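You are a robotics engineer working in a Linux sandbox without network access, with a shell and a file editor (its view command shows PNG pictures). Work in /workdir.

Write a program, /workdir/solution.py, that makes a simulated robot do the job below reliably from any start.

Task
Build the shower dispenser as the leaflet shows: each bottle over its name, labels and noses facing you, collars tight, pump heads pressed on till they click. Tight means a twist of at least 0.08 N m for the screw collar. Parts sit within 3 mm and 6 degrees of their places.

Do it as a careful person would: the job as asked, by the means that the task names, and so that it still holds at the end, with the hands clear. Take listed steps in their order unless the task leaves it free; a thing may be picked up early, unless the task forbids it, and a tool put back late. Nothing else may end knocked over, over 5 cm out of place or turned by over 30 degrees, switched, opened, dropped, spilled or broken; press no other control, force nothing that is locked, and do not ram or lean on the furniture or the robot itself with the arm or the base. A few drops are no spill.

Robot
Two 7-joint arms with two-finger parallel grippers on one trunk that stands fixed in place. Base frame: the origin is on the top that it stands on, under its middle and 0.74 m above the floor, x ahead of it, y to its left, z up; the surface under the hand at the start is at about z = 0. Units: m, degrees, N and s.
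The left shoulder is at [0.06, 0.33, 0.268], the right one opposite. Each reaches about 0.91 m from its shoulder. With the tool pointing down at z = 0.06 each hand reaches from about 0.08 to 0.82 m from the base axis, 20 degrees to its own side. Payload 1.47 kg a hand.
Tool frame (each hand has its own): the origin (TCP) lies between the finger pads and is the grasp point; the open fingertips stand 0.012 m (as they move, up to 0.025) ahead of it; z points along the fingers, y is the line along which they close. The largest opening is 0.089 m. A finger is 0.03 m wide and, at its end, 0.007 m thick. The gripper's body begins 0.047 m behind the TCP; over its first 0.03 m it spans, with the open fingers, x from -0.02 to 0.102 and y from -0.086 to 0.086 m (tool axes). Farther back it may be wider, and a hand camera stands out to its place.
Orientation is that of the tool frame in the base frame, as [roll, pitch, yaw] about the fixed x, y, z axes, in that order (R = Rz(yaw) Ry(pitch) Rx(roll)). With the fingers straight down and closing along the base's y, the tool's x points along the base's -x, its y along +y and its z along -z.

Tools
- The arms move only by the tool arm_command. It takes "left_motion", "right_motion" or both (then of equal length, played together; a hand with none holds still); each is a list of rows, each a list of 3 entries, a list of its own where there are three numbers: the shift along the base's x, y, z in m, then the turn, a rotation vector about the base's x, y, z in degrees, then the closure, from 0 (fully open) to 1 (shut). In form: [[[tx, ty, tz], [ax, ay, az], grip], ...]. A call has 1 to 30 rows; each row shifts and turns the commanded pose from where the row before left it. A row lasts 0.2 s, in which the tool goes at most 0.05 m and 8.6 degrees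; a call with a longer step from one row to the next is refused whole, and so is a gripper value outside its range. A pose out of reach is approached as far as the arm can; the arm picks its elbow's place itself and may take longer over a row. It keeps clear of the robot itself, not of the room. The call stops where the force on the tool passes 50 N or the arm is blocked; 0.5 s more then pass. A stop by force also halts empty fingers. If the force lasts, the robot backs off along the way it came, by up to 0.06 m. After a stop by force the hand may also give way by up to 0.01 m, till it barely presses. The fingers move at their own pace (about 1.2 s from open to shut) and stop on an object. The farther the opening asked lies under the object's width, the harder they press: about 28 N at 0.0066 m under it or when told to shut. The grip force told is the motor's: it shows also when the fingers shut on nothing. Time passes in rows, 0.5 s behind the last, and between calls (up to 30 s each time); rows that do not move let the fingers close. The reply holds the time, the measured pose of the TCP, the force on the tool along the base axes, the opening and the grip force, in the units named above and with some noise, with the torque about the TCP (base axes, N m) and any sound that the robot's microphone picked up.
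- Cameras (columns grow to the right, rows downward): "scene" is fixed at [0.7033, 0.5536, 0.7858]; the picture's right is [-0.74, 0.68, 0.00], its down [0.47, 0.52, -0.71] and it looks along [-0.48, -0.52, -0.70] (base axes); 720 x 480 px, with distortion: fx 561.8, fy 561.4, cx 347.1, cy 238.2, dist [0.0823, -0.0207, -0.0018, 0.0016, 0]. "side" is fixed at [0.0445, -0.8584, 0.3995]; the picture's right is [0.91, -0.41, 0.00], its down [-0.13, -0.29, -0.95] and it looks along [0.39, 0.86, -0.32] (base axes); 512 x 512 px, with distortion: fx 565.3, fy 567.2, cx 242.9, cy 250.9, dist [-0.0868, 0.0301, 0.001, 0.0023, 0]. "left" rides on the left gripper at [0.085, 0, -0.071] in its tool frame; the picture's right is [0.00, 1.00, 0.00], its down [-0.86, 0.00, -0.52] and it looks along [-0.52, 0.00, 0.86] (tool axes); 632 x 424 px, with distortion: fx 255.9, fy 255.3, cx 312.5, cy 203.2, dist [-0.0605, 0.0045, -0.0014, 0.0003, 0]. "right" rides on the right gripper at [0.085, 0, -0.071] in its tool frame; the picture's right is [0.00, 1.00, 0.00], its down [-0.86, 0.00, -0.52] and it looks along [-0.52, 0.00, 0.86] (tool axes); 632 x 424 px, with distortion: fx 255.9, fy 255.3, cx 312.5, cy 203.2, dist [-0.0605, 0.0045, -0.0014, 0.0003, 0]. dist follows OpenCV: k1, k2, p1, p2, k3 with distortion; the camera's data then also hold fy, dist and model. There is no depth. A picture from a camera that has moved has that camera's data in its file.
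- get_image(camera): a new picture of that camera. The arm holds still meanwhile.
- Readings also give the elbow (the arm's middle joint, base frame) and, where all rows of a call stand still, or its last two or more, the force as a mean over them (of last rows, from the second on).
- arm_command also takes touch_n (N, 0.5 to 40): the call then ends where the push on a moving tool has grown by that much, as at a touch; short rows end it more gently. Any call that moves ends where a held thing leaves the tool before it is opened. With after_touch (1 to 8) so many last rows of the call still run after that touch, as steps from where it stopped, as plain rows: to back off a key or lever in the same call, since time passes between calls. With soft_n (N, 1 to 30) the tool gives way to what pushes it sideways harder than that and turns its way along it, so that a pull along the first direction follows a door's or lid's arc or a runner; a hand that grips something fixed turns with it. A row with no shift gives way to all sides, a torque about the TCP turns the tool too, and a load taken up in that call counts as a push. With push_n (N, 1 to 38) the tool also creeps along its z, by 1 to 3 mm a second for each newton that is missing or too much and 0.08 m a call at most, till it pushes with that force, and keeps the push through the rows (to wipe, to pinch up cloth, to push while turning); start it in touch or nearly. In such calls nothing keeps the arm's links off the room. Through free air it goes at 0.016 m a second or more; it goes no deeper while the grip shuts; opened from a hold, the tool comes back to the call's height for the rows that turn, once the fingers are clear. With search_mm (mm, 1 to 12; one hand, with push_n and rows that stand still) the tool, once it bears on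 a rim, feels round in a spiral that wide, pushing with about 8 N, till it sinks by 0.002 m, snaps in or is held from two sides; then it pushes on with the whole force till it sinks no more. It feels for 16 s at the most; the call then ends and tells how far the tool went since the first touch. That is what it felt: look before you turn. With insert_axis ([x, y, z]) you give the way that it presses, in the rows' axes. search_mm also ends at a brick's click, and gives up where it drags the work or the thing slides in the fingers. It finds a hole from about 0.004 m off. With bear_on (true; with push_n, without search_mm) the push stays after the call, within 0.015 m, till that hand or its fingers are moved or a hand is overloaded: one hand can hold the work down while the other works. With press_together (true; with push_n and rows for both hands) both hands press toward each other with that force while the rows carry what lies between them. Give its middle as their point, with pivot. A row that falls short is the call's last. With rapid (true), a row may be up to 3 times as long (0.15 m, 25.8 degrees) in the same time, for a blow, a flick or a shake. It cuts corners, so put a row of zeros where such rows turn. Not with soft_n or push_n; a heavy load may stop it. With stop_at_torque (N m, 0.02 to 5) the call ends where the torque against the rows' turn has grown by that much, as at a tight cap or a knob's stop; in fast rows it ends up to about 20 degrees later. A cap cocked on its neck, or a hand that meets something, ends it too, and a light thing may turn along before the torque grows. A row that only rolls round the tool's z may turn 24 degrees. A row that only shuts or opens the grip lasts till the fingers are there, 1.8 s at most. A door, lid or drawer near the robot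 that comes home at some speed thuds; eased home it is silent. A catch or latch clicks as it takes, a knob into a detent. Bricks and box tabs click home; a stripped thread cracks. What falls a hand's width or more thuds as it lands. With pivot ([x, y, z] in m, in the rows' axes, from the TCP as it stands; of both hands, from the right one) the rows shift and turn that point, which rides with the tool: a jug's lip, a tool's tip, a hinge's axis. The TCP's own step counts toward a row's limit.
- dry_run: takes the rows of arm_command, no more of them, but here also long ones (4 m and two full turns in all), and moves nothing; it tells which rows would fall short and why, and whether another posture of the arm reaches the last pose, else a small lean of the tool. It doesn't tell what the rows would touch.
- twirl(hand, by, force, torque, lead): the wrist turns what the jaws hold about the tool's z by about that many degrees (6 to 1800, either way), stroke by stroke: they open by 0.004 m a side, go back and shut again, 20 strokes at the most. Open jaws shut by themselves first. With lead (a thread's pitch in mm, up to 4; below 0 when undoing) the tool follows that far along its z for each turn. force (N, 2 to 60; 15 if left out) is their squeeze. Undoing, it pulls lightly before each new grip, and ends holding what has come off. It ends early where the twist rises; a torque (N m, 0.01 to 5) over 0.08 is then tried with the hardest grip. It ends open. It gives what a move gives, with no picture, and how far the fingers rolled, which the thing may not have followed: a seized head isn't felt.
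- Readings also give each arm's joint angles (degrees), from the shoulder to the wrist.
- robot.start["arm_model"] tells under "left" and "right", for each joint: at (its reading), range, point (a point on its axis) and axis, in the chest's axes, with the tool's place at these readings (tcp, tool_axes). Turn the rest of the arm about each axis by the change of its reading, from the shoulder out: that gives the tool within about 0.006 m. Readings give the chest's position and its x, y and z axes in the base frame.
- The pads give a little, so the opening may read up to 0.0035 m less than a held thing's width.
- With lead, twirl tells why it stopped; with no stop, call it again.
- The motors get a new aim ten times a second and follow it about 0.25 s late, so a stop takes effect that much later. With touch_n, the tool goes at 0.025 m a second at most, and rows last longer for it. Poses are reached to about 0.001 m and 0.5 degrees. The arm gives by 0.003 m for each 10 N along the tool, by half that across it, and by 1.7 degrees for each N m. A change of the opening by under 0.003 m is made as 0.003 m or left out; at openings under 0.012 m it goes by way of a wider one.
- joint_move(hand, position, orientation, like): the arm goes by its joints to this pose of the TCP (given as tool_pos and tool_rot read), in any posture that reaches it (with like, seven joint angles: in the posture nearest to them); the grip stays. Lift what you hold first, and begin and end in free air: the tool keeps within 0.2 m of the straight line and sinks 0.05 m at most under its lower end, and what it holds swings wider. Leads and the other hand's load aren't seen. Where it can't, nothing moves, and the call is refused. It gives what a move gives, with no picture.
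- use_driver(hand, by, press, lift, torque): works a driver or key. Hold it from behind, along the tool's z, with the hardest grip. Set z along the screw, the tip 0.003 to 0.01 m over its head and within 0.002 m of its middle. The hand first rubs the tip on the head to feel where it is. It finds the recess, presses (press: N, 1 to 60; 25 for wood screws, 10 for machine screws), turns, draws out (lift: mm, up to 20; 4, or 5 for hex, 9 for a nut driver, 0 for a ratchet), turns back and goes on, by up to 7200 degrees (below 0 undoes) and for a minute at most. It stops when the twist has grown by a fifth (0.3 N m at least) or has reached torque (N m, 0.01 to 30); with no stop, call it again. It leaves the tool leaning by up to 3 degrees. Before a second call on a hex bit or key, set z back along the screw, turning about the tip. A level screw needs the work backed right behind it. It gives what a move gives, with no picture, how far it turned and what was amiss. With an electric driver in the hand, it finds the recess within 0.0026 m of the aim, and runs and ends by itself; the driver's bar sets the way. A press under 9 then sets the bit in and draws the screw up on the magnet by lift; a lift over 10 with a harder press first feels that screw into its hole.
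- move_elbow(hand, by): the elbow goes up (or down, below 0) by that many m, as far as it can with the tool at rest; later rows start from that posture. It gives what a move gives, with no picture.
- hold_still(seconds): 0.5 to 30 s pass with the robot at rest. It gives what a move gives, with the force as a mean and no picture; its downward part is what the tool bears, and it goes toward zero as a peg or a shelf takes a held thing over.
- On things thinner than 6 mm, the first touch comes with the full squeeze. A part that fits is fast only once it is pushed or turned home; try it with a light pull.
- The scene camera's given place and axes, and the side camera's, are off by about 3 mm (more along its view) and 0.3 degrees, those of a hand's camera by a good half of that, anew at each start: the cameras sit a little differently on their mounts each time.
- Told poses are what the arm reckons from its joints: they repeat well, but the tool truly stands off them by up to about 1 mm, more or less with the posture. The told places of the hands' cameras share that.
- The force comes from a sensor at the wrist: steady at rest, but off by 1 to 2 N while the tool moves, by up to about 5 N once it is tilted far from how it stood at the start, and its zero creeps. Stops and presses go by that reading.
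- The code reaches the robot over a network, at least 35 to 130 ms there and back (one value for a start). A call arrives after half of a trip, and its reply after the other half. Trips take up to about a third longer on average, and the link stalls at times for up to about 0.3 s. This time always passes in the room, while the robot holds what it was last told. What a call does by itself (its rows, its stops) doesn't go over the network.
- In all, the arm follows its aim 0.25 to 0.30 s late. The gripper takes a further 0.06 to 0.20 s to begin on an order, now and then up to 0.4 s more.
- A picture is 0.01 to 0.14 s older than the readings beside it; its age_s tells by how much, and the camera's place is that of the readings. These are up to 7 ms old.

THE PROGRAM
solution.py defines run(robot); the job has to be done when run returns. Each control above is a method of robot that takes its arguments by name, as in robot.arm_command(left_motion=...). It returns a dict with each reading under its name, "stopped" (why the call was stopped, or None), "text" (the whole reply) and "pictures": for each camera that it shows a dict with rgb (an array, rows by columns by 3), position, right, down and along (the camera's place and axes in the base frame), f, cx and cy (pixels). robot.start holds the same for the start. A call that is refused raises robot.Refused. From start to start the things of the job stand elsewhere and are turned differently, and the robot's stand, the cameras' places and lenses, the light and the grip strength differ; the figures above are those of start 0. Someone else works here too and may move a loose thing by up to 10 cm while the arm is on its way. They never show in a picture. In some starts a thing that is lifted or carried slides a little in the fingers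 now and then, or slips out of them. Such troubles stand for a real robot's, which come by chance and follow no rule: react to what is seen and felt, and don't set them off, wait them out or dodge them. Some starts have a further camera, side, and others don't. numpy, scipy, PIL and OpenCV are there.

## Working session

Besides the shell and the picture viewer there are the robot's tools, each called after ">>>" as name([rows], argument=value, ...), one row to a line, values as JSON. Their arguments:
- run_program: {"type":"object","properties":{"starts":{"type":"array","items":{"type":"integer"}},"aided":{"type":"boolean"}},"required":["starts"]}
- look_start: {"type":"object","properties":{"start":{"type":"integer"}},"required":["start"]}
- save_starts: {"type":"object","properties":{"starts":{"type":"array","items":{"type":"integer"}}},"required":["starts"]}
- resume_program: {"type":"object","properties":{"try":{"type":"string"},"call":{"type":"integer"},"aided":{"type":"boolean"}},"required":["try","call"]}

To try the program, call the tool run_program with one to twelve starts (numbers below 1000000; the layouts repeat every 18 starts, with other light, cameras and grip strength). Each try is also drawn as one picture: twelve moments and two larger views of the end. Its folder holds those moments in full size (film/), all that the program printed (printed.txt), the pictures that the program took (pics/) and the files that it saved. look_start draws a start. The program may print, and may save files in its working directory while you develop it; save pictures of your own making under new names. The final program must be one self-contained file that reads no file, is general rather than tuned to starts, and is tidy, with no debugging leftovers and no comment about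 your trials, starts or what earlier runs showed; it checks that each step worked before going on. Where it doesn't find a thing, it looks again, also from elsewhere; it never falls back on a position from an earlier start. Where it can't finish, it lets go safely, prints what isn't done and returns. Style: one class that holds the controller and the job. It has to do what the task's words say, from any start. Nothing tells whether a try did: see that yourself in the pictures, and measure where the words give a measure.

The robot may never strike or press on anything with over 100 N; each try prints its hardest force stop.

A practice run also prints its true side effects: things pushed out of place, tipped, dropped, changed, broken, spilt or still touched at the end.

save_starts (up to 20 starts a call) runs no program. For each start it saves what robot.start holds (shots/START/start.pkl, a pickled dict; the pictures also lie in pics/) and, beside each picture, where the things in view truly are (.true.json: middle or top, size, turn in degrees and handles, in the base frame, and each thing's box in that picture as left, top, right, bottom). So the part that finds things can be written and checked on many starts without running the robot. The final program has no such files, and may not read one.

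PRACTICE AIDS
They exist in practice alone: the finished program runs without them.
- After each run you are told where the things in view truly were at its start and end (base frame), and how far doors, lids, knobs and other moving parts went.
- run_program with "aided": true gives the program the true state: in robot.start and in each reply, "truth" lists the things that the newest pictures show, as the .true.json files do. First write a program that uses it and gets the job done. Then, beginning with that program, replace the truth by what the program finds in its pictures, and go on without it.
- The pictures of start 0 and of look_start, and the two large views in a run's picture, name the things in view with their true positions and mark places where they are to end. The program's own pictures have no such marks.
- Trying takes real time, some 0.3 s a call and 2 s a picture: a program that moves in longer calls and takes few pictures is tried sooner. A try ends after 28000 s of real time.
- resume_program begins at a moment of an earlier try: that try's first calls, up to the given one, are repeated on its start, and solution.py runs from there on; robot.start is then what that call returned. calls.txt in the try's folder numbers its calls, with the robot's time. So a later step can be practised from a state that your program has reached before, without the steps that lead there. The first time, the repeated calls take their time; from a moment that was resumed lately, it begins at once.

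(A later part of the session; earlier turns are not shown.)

```bash
cd /workdir && cat src/c_search.py src/c_fit.py src/c_print.py
```

```text
def new_thing(kind, pose):
    return Record(kind=kind, shape=SHAPES[kind], pose=pose, quality=0.0, seen=0.0, slot=None, done=False,
                  clicked=False, sure=kind not in BOTTLES, failures=0)


def new_hand(pose, opening):
    return Record(kind="hand", shape=hand_shape(int(np.clip(round(opening / MM), 0, 89))), pose=pose)


def table_tint(view):
    """The colour of the bare table top in a view, or None where too little of it shows."""
    spots = np.stack(np.meshgrid(np.arange(0.12, 0.5, 0.01), np.arange(-0.5, 0.5, 0.01), 0), -1).reshape(-1, 3)
    pixels = project(view, spots)
    shades = sample(view.image, pixels[None])[0][in_picture(view, pixels)] + 1
    red, blue = shades[:, 0] / shades[:, 1], shades[:, 2] / shades[:, 1]
    shades = shades[(red > 0.98) & (red < 1.32) & (blue > 0.6) & (blue < 0.93) & (abs(shades[:, 1] - 170) < 20)]
    return np.median(shades / shades.mean(1, keepdims=True), axis=0) if len(shades) > 100 else None


def table_side(views, side):
    """How far the table top reaches to one side: where the views agree that its brightness ends."""
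    reaches = np.arange(0.42, 0.78, 0.005)
    spots = np.stack(np.meshgrid(np.arange(0, 0.4, 0.01), side * reaches, 0), -1)[:, :, 0]
    falls, counts = np.zeros(len(reaches) - 2), 50
    for view in views:
        pixels = project(view, spots)
        light = np.log(sample(view.image, pixels).mean(2) + 20)
        seen = in_picture(view, pixels) & (carry(view.inward, spots)[..., 2] > 0.1)
        both = seen[:-2] & seen[2:]
        falls += (np.clip(light[:-2] - light[2:], -0.2, 0.2) * both).sum(1)
        counts += both.sum(1)
    return side * reaches[1 + np.argmax(falls / counts)]


def cloths(views):
    """The gaudy cloths that lie about on the table, as low blocks."""
    spots = np.stack(np.meshgrid(np.arange(*TABLE[0], 0.01), np.arange(*TABLE[1], 0.01), 0.02), -1)[:, :, 0]
    votes = np.zeros(spots.shape[:2])
    for view in views:
        pixels = project(view, spots)
        seen = in_picture(view, pixels) & (carry(view.inward, spots)[..., 2] > 0.1)
        votes += np.where(sample(view.maps["gaudy"], pixels) > 128, 1.5, -1) * seen
    labels, count = ndimage.label(ndimage.binary_opening(ndimage.uniform_filter(votes, 3) > 0.1, iterations=3))
    patches = [spots[ndimage.binary_dilation(labels == label + 1)] for label in range(count)]
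    return [Record(kind="cloth", pose=np.eye(4), shape=shape([solid("gaudy", patch - 0.02 * Z, patch + 0.04 * Z)]))
            for patch in patches if len(patch) > 90]


def hide(view, things):
    """Notes in a view how far off the known things are, and which colour they show."""
    rows, columns = view.image.shape[:2]
    pixels = np.stack(np.meshgrid(np.arange(1.5, columns, 4), np.arange(1.5, rows, 4)), -1)
    lens = np.vstack([np.c_[np.diag(view.focal), view.centre], Z])
    flat = cv2.undistortPoints(pixels.reshape(-1, 1, 2), lens, view.dist).reshape(-1, 2)
    rays = np.c_[flat, np.ones(len(flat))]
    depth, colour = np.full(len(rays), np.inf), np.full(len(rays), "", "U8")
    for thing in things + view.arms:
        frame = inverse(view.inward @ thing.pose)
        for piece in thing.shape.solids:
            hit = pierce(piece, frame[:3, 3], rays @ frame[:3, :3].T)
            colour[hit < depth] = "print" if thing.kind == "leaflet" else piece.colour
            depth = np.minimum(depth, hit)
    view.depth, view.shown = depth.reshape(pixels.shape[:2]), colour.reshape(pixels.shape[:2])
    view.limits = {}


def likeness(view, colour, points):
    """How likely the picture shows a colour at each point, and whether it can tell there at all."""
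    if colour not in view.limits:
        alike = np.isin(view.shown, (colour, "print") + LOOK_ALIKE.get(colour, ()))
        view.limits[colour] = ndimage.minimum_filter(np.where(alike, 0, view.depth + 0.012), 2)
    pixels = project(view, points)
    seen = in_picture(view, pixels)
    column, row = (np.where(seen, pixels[..., axis] + 0.5, 0).astype(int) for axis in (0, 1))
    depth = points @ view.inward[2, :3] + view.inward[2, 3]
    seen &= (depth > 0.02) & (depth < view.limits[colour][row // 4, column // 4])
    return view.maps[colour][row, column] / 255, seen


def hints(views, colour, width, heights, count):
    """The places over the table where the views agree best on a patch of some colour and width."""
    cell = 0.006
    grid = np.stack(np.meshgrid(*(np.arange(*span, cell) for span in TABLE), heights, indexing="ij"), -1)
    votes, voters = np.zeros(grid.shape[:3]), np.full(grid.shape[:3], 0.7)
    for view in views:
        value, seen = likeness(view, colour, grid)
        votes += np.where(seen, np.sqrt(value), 0)
        voters += seen
    agreed = (votes / voters) ** 2
    blur = np.array([width, width, 0]) / cell
    patch = ndimage.gaussian_filter(agreed, blur / 4) - ndimage.gaussian_filter(agreed, blur * 0.8)
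    patch[(grid[..., 0] > 0.67) | (abs(grid[..., 1]) > 0.57)] = -1
    places = []
    for _ in range(count):
        place = grid[np.unravel_index(np.argmax(patch), patch.shape)]
        places.append(place)
        patch[np.linalg.norm((grid - place) * (1, 1, 0.5), axis=-1) < 0.015 + 0.4 * width] = -1
    return places


def probes(form, margin):
    """For each colour of a shape: points just inside it and just outside it, and their normals."""
    total = sum(np.sqrt(piece.area) for piece in form.solids)
    groups = []
    for piece in (p for p in form.solids if p.colour in COLOURS):
        skin = strew(piece, int(90 * np.sqrt(piece.area) / total))
        normals = unit(np.exp((skin @ piece.planes[:, :3].T + piece.planes[:, 3]) / margin) @ piece.planes[:, :3])
        bare = gap([Record(shape=form, pose=np.eye(4))], skin + margin * normals) > 0.3 * margin
        groups.append((piece.colour, (skin - 0.001 * normals)[bare], (skin + margin * normals)[bare], normals[bare]))
    for hole in form.mouths:
        spots = (hole.corners[::6] + 2 * hole.middle) / 3
        groups.append(("dark", spots, spots, np.tile(hole.facing, (len(spots), 1))))
    return {colour: [np.vstack([g[i] for g in groups if g[0] == colour]) for i in (1, 2, 3)]
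            for colour in {g[0] for g in groups}}


def rate(groups, turns, origins, views):
    """For many poses, how well a thing covers its colours in the views and no more than that."""
    sums = np.zeros((4, len(turns)))
    for colour, group in groups.items():
        inner, outer, normals = ((turns @ points.T).transpose(0, 2, 1) for points in group)
        inner, outer = inner + origins[:, None], outer + origins[:, None]
        for view in views:
            facing = (normals * unit(view.camera[:3, 3] - inner)).sum(-1)
            for row, points, counts in ((0, inner, facing > -0.2), (2, outer, abs(facing) < 0.4)):
                value, seen = likeness(view, colour, points)
                sums[row] += (value * (seen & counts)).sum(1)
                sums[row + 1] += (counts * np.where(seen, 1, 0.25)).sum(1)
    return sums[0] / (sums[1] + 1) - 0.7 * sums[2] / (sums[3] + 1)


def resting_turns(kind, chance, count):
    """Random ways for a thing to stand or lie, and a few ways to lean."""
    hull = ConvexHull(SHAPES[kind].corners)
    faces = hull.points[hull.simplices]
    area = np.linalg.norm(np.cross(faces[:, 1] - faces[:, 0], faces[:, 2] - faces[:, 0]), axis=1)
    below = hull.equations[chance.choice(len(area), count, p=area / area.sum()), :3]
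    below[-count // 4:] = unit(below[-count // 4:] + chance.normal(0, 0.5, (count // 4, 3)))
    below[:count if kind in FLAT + ("bar",) else count // 4] = -Z
    tip = unit(np.cross(below, -Z) + 1e-9 * X) * np.arccos(np.clip(-below[:, 2:], -1, 1))
    yaws = np.radians(chance.normal(-90, 15, count) if kind == "leaflet" else chance.uniform(0, 360, count))
    return (Rotation.from_rotvec(np.outer(yaws, Z)) * Rotation.from_rotvec(tip)).as_matrix()


def ground(place, things):
    """Height of what lies under a place."""
    drops = [place[2]]
    for thing in things:
        frame = inverse(thing.pose)
        drops += [pierce(piece, carry(frame, place), -frame[None, :3, 2])[0] for piece in thing.shape.solids]
    return place[2] - min(drops)


def swarm(kind, place, views, known):
    """The best rated poses of a thing that rests near a place."""
    form, chance, count = SHAPES[kind], CHANCE, 1000
    groups = probes(form, 0.003 + 0.06 * form.radius)
    floor = 0 if kind in FLAT else ground(place + 0.004 * Z, known)
    free = np.array([1, 1, kind not in FLAT])
    turns = resting_turns(kind, chance, count)
    origins = place - turns @ form.solids[0].middle + chance.normal(0, 0.3 * form.radius, (count, 3))
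    origins[:, 2] = floor - (turns[:, 2] @ form.corners.T).min(1)
    kept = (np.zeros((0, 3, 3)), np.zeros((0, 3)), np.zeros(0))
    for fineness in 0.8 ** np.arange(10):
        lowest = (turns[:, 2] @ form.corners.T).min(1) + origins[:, 2]
        origins[:, 2] += np.clip(lowest, max(floor - 0.035, 0), floor + 0.01) - lowest
        scores = rate(groups, turns, origins, views)
        turns, origins, scores = (np.concatenate(pair) for pair in zip(kept, (turns, origins, scores)))
        leaders = distinct(form, turns, origins, scores, int(6 + 24 * fineness ** 2))
        kept = (turns[leaders], origins[leaders], scores[leaders])
        parents = np.repeat(leaders, 200 // len(leaders))
        spins = chance.normal(0, 0.3 * fineness, (len(parents), 3)) * (Z if kind in FLAT else 1)
        middles = origins[parents] + turns[parents] @ form.solids[0].middle
        turns = Rotation.from_rotvec(spins).as_matrix() @ turns[parents]
        origins = middles - turns @ form.solids[0].middle
        origins += chance.normal(0, 0.13 * form.radius * fineness, origins.shape) * free
    return [(score, shift(origin) @ turn(Rotation.from_matrix(axes).as_rotvec(degrees=True)))
            for axes, origin, score in zip(*kept)]


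def distinct(form, turns, origins, scores, count):
    """Indices of the best poses that differ clearly from all better ones."""
    chosen, scores = [], scores.copy()
    while len(chosen) < count and np.isfinite(scores.max()):
        best = np.argmax(scores)
        chosen.append(best)
        relative = turns[best].T @ turns
        about = np.arctan2(relative[:, 1, 0], relative[:, 0, 0])
        scores[(relative[:, 2, 2] > 0.95) & (np.cos(about * form.symmetry) >= np.cos(0.35 * form.symmetry))
               & (np.linalg.norm(origins - origins[best], axis=1) < 0.4 * form.radius)] = -np.inf
    return np.array(chosen)


def stored_poses(kind, things):
    """Where the boards keep the pumps and the bar."""
    if kind == "pump":
        return [t.pose @ shift(x, 0.07, 0.13) for t in things if t.kind == "pump board" for x in (-0.055, 0, 0.055)]
    return [t.pose @ shift(0, y, 0.016) for t in things if (kind, t.kind) == ("bar", "bottle board") for y in (-0.045, 0.045)]


def views_of(place, views, count=6):
    """The nearest views that have a place in the picture."""
    showing = [v for v in views if in_picture(v, project(v, place), 10) and carry(v.inward, place)[2] > 0.02]
    return sorted(showing, key=lambda v: np.linalg.norm(v.camera[:3, 3] - place))[:count]


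def try_pose(kind, pose, views, known):
    """A thing fitted to the views from a guessed pose; its quality tells how well it fits."""
    thing = new_thing(kind, pose)
    prior = LEVEL if kind in FLAT else FREE
    if kind == "bar":
        prior = spread(20, 20, 10, 2, 4, 20)
    reaches = (22, 16, 12, 9, 6, 4) if kind in FLAT[1:] else (16, 12, 9, 6, 4, 3, 2) if kind in FLAT else (8, 6, 4, 3, 2, 2)
    thing.quality = fit([thing], views, known, [prior], reaches)[0]
    if kind not in FLAT + ("bar",):
        skin = carry(thing.pose, thing.shape.skin)
        hollow = [t for t in known if (t.kind == "holder" or t.slot is not None) and t.kind != kind and thing.pose[2, 2] > 0.98]
        hover = min(skin[:, 2].min(), max(gap(hollow, skin).min(), 0),
                    gap([t for t in known if all(t is not other for other in hollow)], skin).min())
        thing.quality *= np.interp(hover, (-0.01, -0.003, 0.003, 0.007), (0.3, 1, 1, 0.6))
    thing.quality *= is_new(thing, known)
    return thing


def is_new(thing, known):
    """Whether a thing is another one than the known things of its kind."""
    twins = [other for other in known if other.kind == thing.kind]
    return gap(twins, carry(thing.pose, thing.shape.solids[0].middle[None]))[0] > 0.003


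def best_near(kind, place, views, known, guesses=()):
    """The thing of a kind that fits the views best near a place."""
    poses = list(guesses)
    if kind in BOTTLES and place[2] > 0.12:
        leans = [np.eye(4)] * 2 + [turn(turn(Z, toward)[:3, 0], 13) for toward in range(0, 360, 60)]
        poses += [shift(place) @ lean @ turn(Z, yaw + 22 * (index % 2)) @ shift(0, 0, -0.135)
                  for index, lean in enumerate(leans) for yaw in (0, 45)]
    else:
        rated = swarm(kind, place, views, known)
        poses += [pose for score, pose in rated if score >= 0.6 * rated[0][0]]
    return max((try_pose(kind, pose, views, known) for pose in poses or [shift(place)]), key=lambda t: t.quality)


def polish(thing, views, known):
    """The best of a thing and its fits from shifted, turned and flipped poses."""
    if thing.shape.radius > 0.1:
        nudges = [shift(axis * size * thing.shape.radius) for size in (0.7, -0.7, 0.4, -0.4, 0.15, -0.15) for axis in (X, Y)]
    else:
        nudges = [turn(X, 180), turn(Y, 180)] + [turn(axis, by) for axis in (X, Y, Z) for by in (20, -20, 50, -50)]
    for nudge in nudges:
        pivot = shift(thing.shape.middle * Z)
        other = try_pose(thing.kind, thing.pose @ pivot @ nudge @ inverse(pivot), views, known)
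        thing = other if other.quality > thing.quality else thing
    return thing


def search(kind, views, known, wanted=1, places=()):
    """Up to so many things of a kind that the views show apart from the known things."""
    for view in views:
        hide(view, known)
    found, taken = [], []
    for place in list(places) or [place for sign in SIGNS[kind] for place in hints(views, *sign)]:
        near = views_of(place, views)
        if len(near) > 1:
            found.append(best_near(kind, place, near, known))
    for thing in sorted(found, key=lambda t: -t.quality):
        if len(taken) < wanted and is_new(thing, taken):
            taken.append(polish(thing, views_of(middle_of(thing), views, 8), known + taken))
    return taken


def find_edges(view, points, normals, colours, reach):
    """How many pixels outward the picture's edge lies from each outline point, and how sure that is."""
    steps = np.arange(-reach - 2, reach + 2.1, 0.5)
    line = project(view, points)[:, None] + steps[:, None] * normals[:, None]
    profile = sample(view.image, line)
    slope = np.linalg.norm(profile[:, 2:] - profile[:, :-2], axis=2)[:, 2:-2]
    own = np.ones(line.shape[:2])
    for colour in set(colours) & set(view.maps):
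        own[colours == colour] = sample(view.maps[colour], line[colours == colour]) / 255
    inside, outside = own[:, :-8], own[:, 8:]
    known = np.isin(colours, list(view.maps))[:, None]
    match = np.where(known, 0.12 + inside * (1 - 0.8 * outside), 0.6)
    before, here, after = slope[:, :-2], slope[:, 1:-1], slope[:, 2:]
    merit = np.tanh(here / 2.5 / np.sqrt(profile.mean(2)[:, 4:-4] + 20)) * match * (here >= before) * (here >= after)
    best = np.argmax(merit * np.exp(-0.5 * (steps[4:-4] / reach) ** 2), axis=1)
    before, here, after, merit = (a[np.arange(len(best)), best] for a in (before, here, after, merit))
    peak = 0.25 * (after - before) / np.maximum(2 * here - before - after, 1e-6)
    return steps[4:-4][best] + np.clip(peak, -0.25, 0.25), merit


def leverage(view, points, normals, frame):
    """Pixels that outline points move outward for each shift along and turn about a frame's axes."""
    local = carry(view.inward, points)
    pull = normals * view.focal / local[:, 2:]
    pull = np.c_[pull, -(pull * local[:, :2]).sum(1) / local[:, 2]] @ view.inward[:3, :3]
    return np.c_[pull @ frame[:3, :3], np.cross(points - frame[:3, 3], pull) @ frame[:3, :3]]


def twist(values):
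    return shift(values[:3]) @ turn(np.degrees(values[3:]))


def spread(*values):
    """Prior deviations of a pose from three millimetres and three degrees."""
    return np.r_[np.array(values[:3]) * MM, np.radians(values[3:])]


FREE = spread(15, 15, 15, 20, 20, 20)
LEVEL = spread(30, 30, 0.05, 0.02, 0.02, 20)
MOUNT = spread(2, 2, 2, 0.25, 0.25, 0.25)


def fit(things, views, others, priors, reaches=(6, 4, 3, 2, 2), axes=None, trims=None):
    """Moves things till their outlines lie on the pictures' edges; with trims, the cameras too.

    A prior holds along the given axes, else along the base axes through the thing's middle. Each thing's
    edges may all lie a little farther out or in than its outline, which says nothing about its distance.
    """
    frames = [shift(middle_of(t)) if axes is None else axes for t in things]
    origins = [t.pose for t in things]
    weights = np.concatenate(list(priors) + [MOUNT] * 2) ** -2.0
    state = np.zeros(len(weights))
    mounts = dict(trims or {})
    for reach in reaches:
        rows, misses, merits, owners = [], [], [], []
        for (index, thing), view in itertools.product(enumerate(things), views):
            points, normals, colours = outline(thing, view, [o for o in others + view.arms if o is not thing])
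            if len(points) < 5:
                continue
            miss, merit = find_edges(view, points, normals, colours, reach)
            row = np.zeros((len(points), len(state)))
            row[:, 6 * index:6 * index + 6] = leverage(view, points, normals, frames[index])
            if trims:
                column = 6 * (len(things) + HANDS.index(view.hand))
                row[:, column:column + 6] = -leverage(view, points, normals, view.camera)
            rows.append(row), misses.append(miss), merits.append(merit), owners.append(np.full(len(miss), index))
        if not rows:
            return [0.0] * len(things)
        rows, misses, merits, owners = (np.concatenate(a) for a in (rows, misses, merits, owners))
        rows = np.c_[rows, owners[:, None] == np.arange(len(things))]
        step, stiffness = np.zeros(rows.shape[1]), np.diag(np.r_[weights, np.full(len(things), 2.0)])
        for scale in reach * np.array([0.8, 0.5, 0.3, 0.3]):
            trust = merits / (1 + ((misses - rows @ step) / scale) ** 2) ** 2
            step = np.linalg.solve(rows.T * trust @ rows + stiffness,
                                   rows.T @ (trust * misses) - stiffness[:, :len(state)] @ state)
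        state += step[:len(state)]
        for index, thing in enumerate(things):
            thing.pose = frames[index] @ twist(state[6 * index:6 * index + 6]) @ inverse(frames[index]) @ origins[index]
        if trims:
            for hand, values in zip(HANDS, state[-12:].reshape(2, 6)):
                trims[hand] = mounts[hand] @ twist(values)
            for view in views:
                view.camera = view.told @ trims[view.hand]
                view.inward = inverse(view.camera)
    agreement = merits * np.exp(-0.5 * ((misses - rows @ step) / (0.4 * reaches[-1])) ** 2)
    return [agreement[owners == index].sum() / ((owners == index).sum() + 10) for index in range(len(things))]


def print_strength(face, across, along, views, others):
    """How strongly lines of print show on a face (its z is the normal); None where no view tells."""
    grid = np.stack(np.meshgrid(np.arange(-across, across + 1), np.arange(-along, along + 1), 0), -1)[:, :, 0]
    points, readings = carry(face, grid * MM), []
    for view in views:
        eye, pixels = view.camera[:3, 3], project(view, points)
        steps = np.diff(pixels[:2, :2], axis=0)[0, 0], np.diff(pixels[:2, :2], axis=1)[0, 0]
        detail = abs(np.linalg.det(steps)) / np.linalg.norm(steps[1])
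        if unit(eye - face[:3, 3]) @ face[:3, 2] < 0.3 or detail < 0.35 or not in_picture(view, pixels).all():
            continue
        clear = ndimage.minimum_filter(~blocked(eye, points.reshape(-1, 3), others + view.arms).reshape(points.shape[:2]), 15)
        if clear.mean() > 0.4:
            light = sample(view.image, pixels).mean(2)
            lines = ndimage.gaussian_filter(light, (1, 2.5)) - ndimage.gaussian_filter(light, (3.5, 2.5))
            readings.append((detail * clear.mean(), 100 * np.sqrt(np.mean(lines[clear] ** 2)) / (light[clear].mean() + 30)))
    if readings:
        return np.mean([strength for detail, strength in readings if detail > 0.7 * max(readings)[0]])
    return None


def face_forward(thing, views, others, margin=1.55):
    """Turns a bottle's or the holder's frame so that its print is at -y; tells whether that is sure."""
    if thing.kind == "holder":
        face, size, plain = shift(0, -0.0345, 0.035), (90, 7), 4.0
    else:
        face, size, plain = shift(0, -0.023, 0.058) @ turn(X, 90), (10, 33), 1.6
    poses = [thing.pose @ turn(Z, yaw) for yaw in np.arange(0, 360, 360 / thing.shape.symmetry)]
    strengths = [print_strength(pose @ face, *size, views, others) for pose in poses]
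    ranks = np.array([plain if strength is None else strength for strength in strengths])
    thing.pose = poses[np.argmax(ranks)]
    second, first = np.sort(ranks)[-2:]
    return first > margin * second
```

```bash
cd /workdir && cat src/a_geom.py src/b_shapes.py; cut -c1-200 src/b_colour.py
```

```text
"""Builds the shower dispenser: holder, bottles, locking bar, pumps, collars and pump heads.

Every thing is modelled as a few convex solids. The same solids give the outlines that are fitted to
the hand cameras' pictures and the clearances by which grasps and paths are chosen.
"""
import functools
import itertools
from types import SimpleNamespace as Record

import cv2
import numpy as np
from scipy import ndimage
from scipy.spatial import ConvexHull
from scipy.spatial.transform import Rotation

MM = 0.001
HANDS = ("left", "right")
X, Y, Z = np.eye(3)


def shift(*offset):
    """Transform that moves by a vector."""
    frame = np.eye(4)
    frame[:3, 3] = np.ravel(offset)
    return frame


def turn(axis, degrees=1.0):
    """Transform that turns about an axis through the origin."""
    frame = np.eye(4)
    frame[:3, :3] = cv2.Rodrigues(np.asarray(axis, float) * np.radians(degrees))[0]
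    return frame


def inverse(frame):
    return np.linalg.inv(frame)


def carry(frame, points):
    """Points, given in a frame, in the axes that the frame is given in."""
    return np.asarray(points) @ frame[:3, :3].T + frame[:3, 3]


def unit(vectors):
    return vectors / np.maximum(np.linalg.norm(vectors, axis=-1, keepdims=True), 1e-12)


def angle(a, b):
    return np.degrees(np.arccos(np.clip(unit(a) @ unit(b), -1, 1)))


def wrap(degrees):
    return (degrees + 180) % 360 - 180


def heading(vector):
    return np.degrees(np.arctan2(vector[1], vector[0]))


def change(start, end):
    """Shift (m) and rotation vector (degrees) from one frame to another."""
    spin = Rotation.from_matrix(end[:3, :3] @ start[:3, :3].T).as_rotvec(degrees=True)
    return end[:3, 3] - start[:3, 3], spin


def alike(first, second, distance, degrees):
    offset, spin = change(first, second)
    return np.linalg.norm(offset) <= distance and np.linalg.norm(spin) <= degrees


def moved(frame, offset=(0, 0, 0), spin=(0, 0, 0)):
    """A frame shifted along the base axes and turned about its own origin."""
    result = turn(spin) @ frame
    result[:3, 3] = frame[:3, 3] + offset
    return result


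def upright(frame):
    """The frame with its z axis set plumb."""
    plumb = moved(frame, spin=unit(np.cross(frame[:3, 2], Z)) * angle(frame[:3, 2], Z))
    return shift(frame[:3, 3]) @ turn(Z, heading(plumb[:3, 0]))


def down(yaw, pitch=0.0):
    """Tool axes with the fingers down, the camera looking toward the yaw, tipped forward by the pitch."""
    return turn(Z, yaw) @ turn(Y, 180 - pitch)


def along(origin, direction):
    """A frame at a point with its z axis in a direction."""
    return shift(origin) @ turn(unit(np.cross(Z, direction) + 1e-9 * X), angle(Z, direction))


def ring(z, a, b=None, corner=0.0, x=0.0, y=0.0):
    """Level circle of radius a, or rectangle of half sides a and b, from millimetres."""
    if b is None:
        b = corner = a
    step = 15 if a == corner else 30
    cos, sin = (f(np.radians(np.arange(step / 2, 360, step))) for f in (np.cos, np.sin))
    across, along = [np.sign(w) * (half - corner) + 1.005 * corner * w for w, half in ((cos, a), (sin, b))]
    return np.unique(np.c_[across + x, along + y, np.full(len(cos), z)], axis=0) * MM


def hoop(y, z, radius, tilt):
    """Circle about a point in the plane x = 0, tipped about x by some degrees."""
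    return carry(shift(0, y * MM, z * MM) @ turn(X, tilt), ring(0, radius))


def solid(colour, *rings):
    """Convex hull of some rings."""
    corners = np.vstack(rings)
    hull = ConvexHull(corners)
    middle = (corners.min(0) + corners.max(0)) / 2
    return Record(colour=colour, corners=corners, middle=middle, faces=corners[hull.simplices], area=hull.area,
                  planes=np.unique(hull.equations.round(7), axis=0),
                  radius=np.linalg.norm(corners - middle, axis=1).max())


def strew(piece, count):
    """Points spread over a solid's faces, most of them near its edges."""
    chance = np.random.default_rng(0)
    faces = piece.faces
    area = np.linalg.norm(np.cross(faces[:, 1] - faces[:, 0], faces[:, 2] - faces[:, 0]), axis=1)
    picked = faces[np.searchsorted(np.cumsum(area), (np.arange(count) + 0.5) / count * area.sum())]
    return np.einsum("nk,nkj->nj", chance.dirichlet((0.3, 0.3, 0.3), count), picked)


def prism(colour, z0, z1, *section, **place):
    return solid(colour, ring(z0, *section, **place), ring(z1, *section, **place))


def mouth(rim, facing=Z):
    """Rim of a dark opening, seen from the side that it faces."""
    return Record(colour="hole", corners=rim, middle=rim.mean(0), facing=facing)


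def shape(solids, mouths=(), symmetry=1):
    corners = np.vstack([s.corners for s in solids])
    middle = (corners.min(0) + corners.max(0)) / 2
    skin = np.vstack([corners] + [strew(s, int(np.clip(s.area / 0.008 ** 2, 10, 300))) for s in solids])
    return Record(solids=solids, mouths=list(mouths), symmetry=symmetry, corners=corners, skin=skin,
                  middle=middle, radius=np.linalg.norm(corners - middle, axis=1).max())


def bottle_shape(colour):
    body = solid(colour, ring(0, 21, 21, 5), ring(3, 23, 23, 7), ring(96, 23, 23, 7), ring(102, 20, 20, 8),
                 ring(107, 13))
    return shape([body, prism(colour, 106, 135, 10.8)], [mouth(ring(135, 8.5))], symmetry=4)


@functools.cache
def hand_shape(opening):
    """Gripper and wrist in the tool frame, at an opening in whole millimetres."""
    half, tip = opening / 2, fingertip(opening * MM) / MM
    pieces = []
    for side in (1, -1):
        pieces += [
            solid("black", ring(tip, 15, 3.5, y=side * (half + 3.5)), ring(tip - 10, 15, 3.5, y=side * (half + 3.5)),
                  ring(tip - 24, 15, 7.5, y=side * (half + 7.5)), ring(tip - 37, 15, 7.5, y=side * (half + 7.5))),
            solid("black", ring(tip - 37, 15, 8, y=side * (half + 9)), ring(tip - 61, 15, 16, y=side * (half + 20)),
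                  ring(tip - 76, 8, 26, y=side * (half + 24)))]
    pieces += [solid("white", ring(-46, 21, 40), ring(-59, 27, 54), ring(-90, 33, 55), ring(-150, 40, 55, 30)),
               prism("white", -125, -79, 18, 21, x=-44), prism("black", -106, -60, 22, 18, x=93),
               solid("black", ring(-128, 12, 12, x=42), ring(-85, 12, 12, x=80)),
               prism("white", -188, -150, 41, 58, 38), prism("white", -300, -185, 46)]
    return shape(pieces)


def fingertip(opening):
    """How far the fingertips stand ahead of the TCP."""
    return np.sqrt(0.055 ** 2 - (opening / 2 - 0.009) ** 2) - 0.030


BOTTLES = ("green", "cream", "brown")
POCKETS = np.array([-66, 0, 66])
SHAPES = {
    "holder": shape([prism("slate", 0, 35, 125, 45, 1)]
                    + [prism("steel", z0, z1, r, x=x) for x in (-110, 110) for z0, z1, r in ((35, 121, 6), (121, 135, 4))],
                    [mouth(ring(35, 24, 24, x=x)) for x in POCKETS], symmetry=2),
    **{colour: bottle_shape(colour) for colour in BOTTLES},
    "bar": shape([prism("wood", 0, 8, 122, 20)], [mouth(ring(8, 12.2, x=x)) for x in POCKETS]
                 + [mouth(ring(8, 4.8, x=x)) for x in (-110, 110)], symmetry=2),
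    "pump": shape([prism("black", 2, 14, 7), prism("black", 14, 32.7, 3.75), prism("white", 0, 2, 11),
                   prism("white", -30, 0, 7.5), prism("white", -118, -30, 2.5)], symmetry=0),
    "collar": shape([solid("gold", ring(0, 15.7), ring(21.5, 15.7), ring(23, 14.5))],
                    [mouth(ring(23, 7.5)), mouth(ring(0, 12), -Z)], symmetry=0),
    "head": shape([solid("black", ring(13.4, 12), ring(20.8, 12), ring(22, 10.8)), prism("black", 0, 13.4, 8.3),
                   solid("black", hoop(-10, 17.1, 3.4, 90), hoop(-35.4, 16.3, 3.6, 115)),
                   solid("black", hoop(-35.4, 16.3, 3.6, 115), hoop(-40, 10.6, 3.4, 141))], [mouth(ring(0, 4.2), -Z)]),
    "bottle board": shape([prism("board", 0, 8, 135, 80)]
                          + [prism("wood", 8, 16, 3, 26, x=x, y=-45) for x in (-33, 33)]),
    "pump board": shape([prism("board", 0, 8, 95, 100), prism("wood", 120, 130, 90, 20, y=70)]
                        + [prism("wood", 8, 120, 5, 20, x=x, y=70) for x in (-85, 85)]),
    "leaflet": shape([solid("white", *(ring(z, 70, 2, x=x, y=0.715 * z - 95.5) for z in heights))
                      for x in (0, -140, 140) for heights in ((90, 178), (2, 90), (178, 265))]
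                     + [prism("white", 0, 3, 210, 96)]),
    "column": shape([prism("white", 0, 15, 66), prism("white", 15, 200, 55), prism("white", 200, 350, 66)]),
    "berth": shape([prism("white", 0, 350, 115)]),
    "limb": shape([prism("white", -60, 340, 60)]),
    "mast": shape([prism("white", 0, 45, 48), prism("black", 45, 130, 56), prism("black", 130, 800, 28)]),
}
FLAT = ("holder", "bottle board", "pump board", "leaflet")
DARK_IN_PLACES = ("black", "slate", "steel", "wood", "gold", "white") + BOTTLES
LOOK_ALIKE = {"black": DARK_IN_PLACES, "dark": DARK_IN_PLACES, "slate": ("black",), "cream": ("white", "wood"), "white": ("cream",)}
CHANCE = np.random.default_rng(1)
LOW, ANY = (0.02,), (0.015, 0.03, 0.05, 0.075, 0.11)
SIGNS = {
    "leaflet": [("white", 0.15, (0.03, 0.08), 4)], "holder": [("slate", 0.09, LOW, 2)],
    "pump board": [("board", 0.14, LOW, 6)], "bottle board": [("board", 0.1, LOW, 6)],
    "bar": [("dark", 0.024, (0.01, 0.022), 8)], "green": [("green", 0.046, ANY, 2)], "brown": [("brown", 0.046, ANY, 4)],
    "cream": [("cream", 0.046, ANY, 6), ("dark", 0.017, (0.138,), 3)], "pump": [("black", 0.014, ANY, 6)],
    "collar": [("gold", 0.032, ANY, 7)], "head": [("black", 0.024, ANY, 7)],
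}
TABLE = ((0.06, 0.76), (-0.62, 0.62))


def project(view, points):
    """Pixel places of points in a view."""
    local = carry(view.inward, points)
    flat = local[..., :2] / np.maximum(local[..., 2:], 1e-3)
    x, y = flat[..., 0], flat[..., 1]
    square = np.minimum(x * x + y * y, 3.0)
    k1, k2, p1, p2, k3 = view.dist
    gain = 1 + square * (k1 + square * (k2 + square * k3)) + 2 * (p1 * y + p2 * x)
    return (flat * gain[..., None] + square[..., None] * np.array([p2, p1])) * view.focal + view.centre


def in_picture(view, pixels, border=2):
    return ((pixels > border) & (pixels < np.array(view.image.shape[1::-1]) - 1 - border)).all(-1)


def sample(image, pixels):
    """Image values at a table of pixel places."""
    return cv2.remap(image, pixels.astype(np.float32), None, cv2.INTER_LINEAR,
                     borderMode=cv2.BORDER_REPLICATE).astype(np.float32)


def pierce(piece, origin, rays):
    """At which multiple of each ray it enters a solid; infinite where it misses."""
    depth = np.full(len(rays), np.inf)
    toward = piece.middle - origin
    along = unit(rays) @ toward
    close = (toward @ toward - along ** 2 < piece.radius ** 2) & (along > -piece.radius)
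    if close.any():
        slope = rays[close] @ piece.planes[:, :3].T + 1e-15
        cross = -(piece.planes[:, :3] @ origin + piece.planes[:, 3]) / slope
        enter, leave = np.where(slope < 0, cross, 0).max(1), np.where(slope > 0, cross, np.inf).min(1)
        depth[close] = np.where((enter < leave) & (enter > 0), enter, np.inf)
    return depth


def blocked(eye, points, things):
    """Which points some things hide from an eye."""
    hidden = np.zeros(len(points), bool)
    for thing in things:
        frame = inverse(thing.pose)
        for piece in thing.shape.solids:
            hidden |= pierce(piece, carry(frame, eye), (points - eye) @ frame[:3, :3].T) < 0.99
    return hidden


def in_sight(thing, view, others):
    """Which share of a thing a view can show."""
    skin = carry(thing.pose, thing.shape.skin)
    return np.mean(in_picture(view, project(view, skin)) & ~blocked(view.camera[:3, 3], skin, others + view.arms))


def gap(things, points, reach=0.03):
    """Distance of each point from the nearest thing, up to the reach; below zero inside."""
    distance = np.full(len(points), reach)
    for thing in things:
        local = carry(inverse(thing.pose), points)
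        near = np.flatnonzero(np.linalg.norm(local - thing.shape.middle, axis=1) < thing.shape.radius + reach)
        for piece in thing.shape.solids if len(near) else ():
            close = near[np.linalg.norm(local[near] - piece.middle, axis=1) < piece.radius + reach]
            outside = (local[close] @ piece.planes[:, :3].T + piece.planes[:, 3]).max(1, initial=-1)
            distance[close] = np.minimum(distance[close], outside)
    return distance


def clearance(movers, obstacles, reach=0.03):
    """Least distance of some things from other things and from the table, which they may brush; up to the reach."""
    least = reach
    for mover in movers:
        skin = carry(mover.pose, mover.shape.skin)
        least = min(least, skin[:, 2].min() + 0.0015)
        for other in obstacles:
            if np.linalg.norm(middle_of(other) - middle_of(mover)) < other.shape.radius + mover.shape.radius + least:
                ahead = gap([other], skin, reach).min()
                least = min(least, ahead)
                if ahead < reach:
                    least = min(least, gap([mover], carry(other.pose, other.shape.skin), reach).min())
            if least < -0.004:
                return least
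    return least


def middle_of(thing):
    return carry(thing.pose, thing.shape.middle)


def outline(thing, view, others):
    """Points on a thing's visible outline: place, outward direction in the picture, colour inside."""
    to_camera = view.inward @ thing.pose
    eye = inverse(to_camera)[:3, 3]
    pieces = thing.shape.solids + [m for m in thing.shape.mouths if unit(eye - m.middle) @ m.facing > 0.25]
    points, normals, owners = [], [], []
    for index, piece in enumerate(pieces):
        local = carry(to_camera, piece.corners)
        if local[:, 2].min() < 0.01:
            continue
        flat = local[:, :2] / local[:, 2:] * view.focal
        order = cv2.convexHull(flat.astype(np.float32), returnPoints=False).ravel()
        order = np.r_[order, order[0]]
        sides = np.diff(flat[order], axis=0)
        run = np.r_[0, np.cumsum(np.linalg.norm(sides, axis=1))]
        count = int(np.clip(run[-1] / 3, 6, 110))
        at = np.interp((np.arange(count) + 0.5) / count * run[-1], run, np.arange(len(run)))
        side = at.astype(int)
        first, second = piece.corners[order[side]], piece.corners[order[side + 1]]
        points.append(first + (second - first) * (at - side)[:, None])
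        normals.append(unit(sides[side][:, ::-1] * [1, -1]))
        owners.append(np.full(count, index))
    if not points:
        return np.zeros((0, 3)), np.zeros((0, 2)), np.zeros(0, str)
    points, normals, owners = carry(thing.pose, np.vstack(points)), np.vstack(normals), np.concatenate(owners)
    colours = np.array([piece.colour for piece in pieces])[owners]
    local = carry(view.inward, points)
    beside = local + 1.5 * np.c_[normals / view.focal, np.zeros(len(local))] * local[:, 2:]
    keep = in_picture(view, project(view, points), 5)
    for other in [thing] + others:
        frame = inverse(view.inward @ other.pose)
        for index, piece in enumerate(other.shape.solids):
            depth = pierce(piece, frame[:3, 3], beside @ frame[:3, :3].T)
            hidden = (depth < 0.985) | (np.isfinite(depth) & (colours == piece.colour))
            keep &= ~hidden | ((owners == index) & (other is thing))
    return points[keep], normals[keep], colours[keep]


COLOURS = {
    "green": (-1.6, -12.3, 3.3, 6.4, -1.4, -0.0, -13.2, -10.3, -12.7, -12.4),
    "cream": (-2.0, 1.2, 5.2, 9.2, -9.1, -4.6, -5.4, -3.1, -8.7, -13.7),
    "brown": (-6.6, 10.6, -13.9, 4.1, 6.8, -0.9, 2.2, 5.7, 16.5, -6.3),
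    "gold": (-11.7, -7.2, -1.5, 3.3, 7.0, 9.1, 1.4, 2.7, -7.5, 13.5),
    "black": (1.2, 0.0, -8.2, -9.7, -5.5, -3.8, -6.8, 8.2, -1.8, -3.6),
    "slate": (2.0, -4.3, -11.1, -4.8, -3.8, -4.0, -3.2, 11.4, -2.1, -3.2),
    "wood": (-5.0, 7.9, -13.7, 8.4, -2.6, 2.1, -0.9, 16.3, -0.5, 11.1),
    "board": (-3.0, 10.2, -8.3, -2.3, -4.3, -23.8, -2.0, 30.1, 16.0, -11.7),
    "white": (0.4, -0.8, 2.3, 3.0, -3.7, -18.6, -3.4, 0.2, 0.1, -17.7),
}


def colour_maps(image):
    """For each colour of the job, how likely (0 to 255) each pixel is to have it."""
    total = image.sum(2) + 45
    a, b = 10 * (image[..., 0] - image[..., 1]) / total, 10 * (image[..., 1] - image[..., 2]) / total
    c = np.sqrt(image.mean(2) / 64) - 1.3
    terms = np.stack([np.ones_like(a), a, b, c, a * a, b * b, c * c, a * b, a * c, b * c], -1)
    logits = terms @ np.array(list(COLOURS.values()) + [(0,) * 10], np.float32).T
    odds = np.exp(logits - logits.max(2, keepdims=True))
    odds /= odds.sum(2, keepdims=True)
    maps = {name: odds[..., index] for index, name in enumerate(COLOURS)}
    maps["white"] = maps["cream"] = maps["white"] + maps["cream"]
    maps["black"] = maps["slate"] = maps["black"] + maps["slate"]
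    maps["gaudy"] = np.clip((image[..., 0] - 1.4 * image[..., 2]) / 80, 0, 1)
    light = image.mean(2) + 10
    maps["dark"] = np.maximum(maps["black"], np.clip(3 - 3.3 * light / cv2.GaussianBlur(light, (0, 0), 6), 0, 1))
    return {name: (255 * chance).astype(np.uint8) for name, chance in maps.items()}
```

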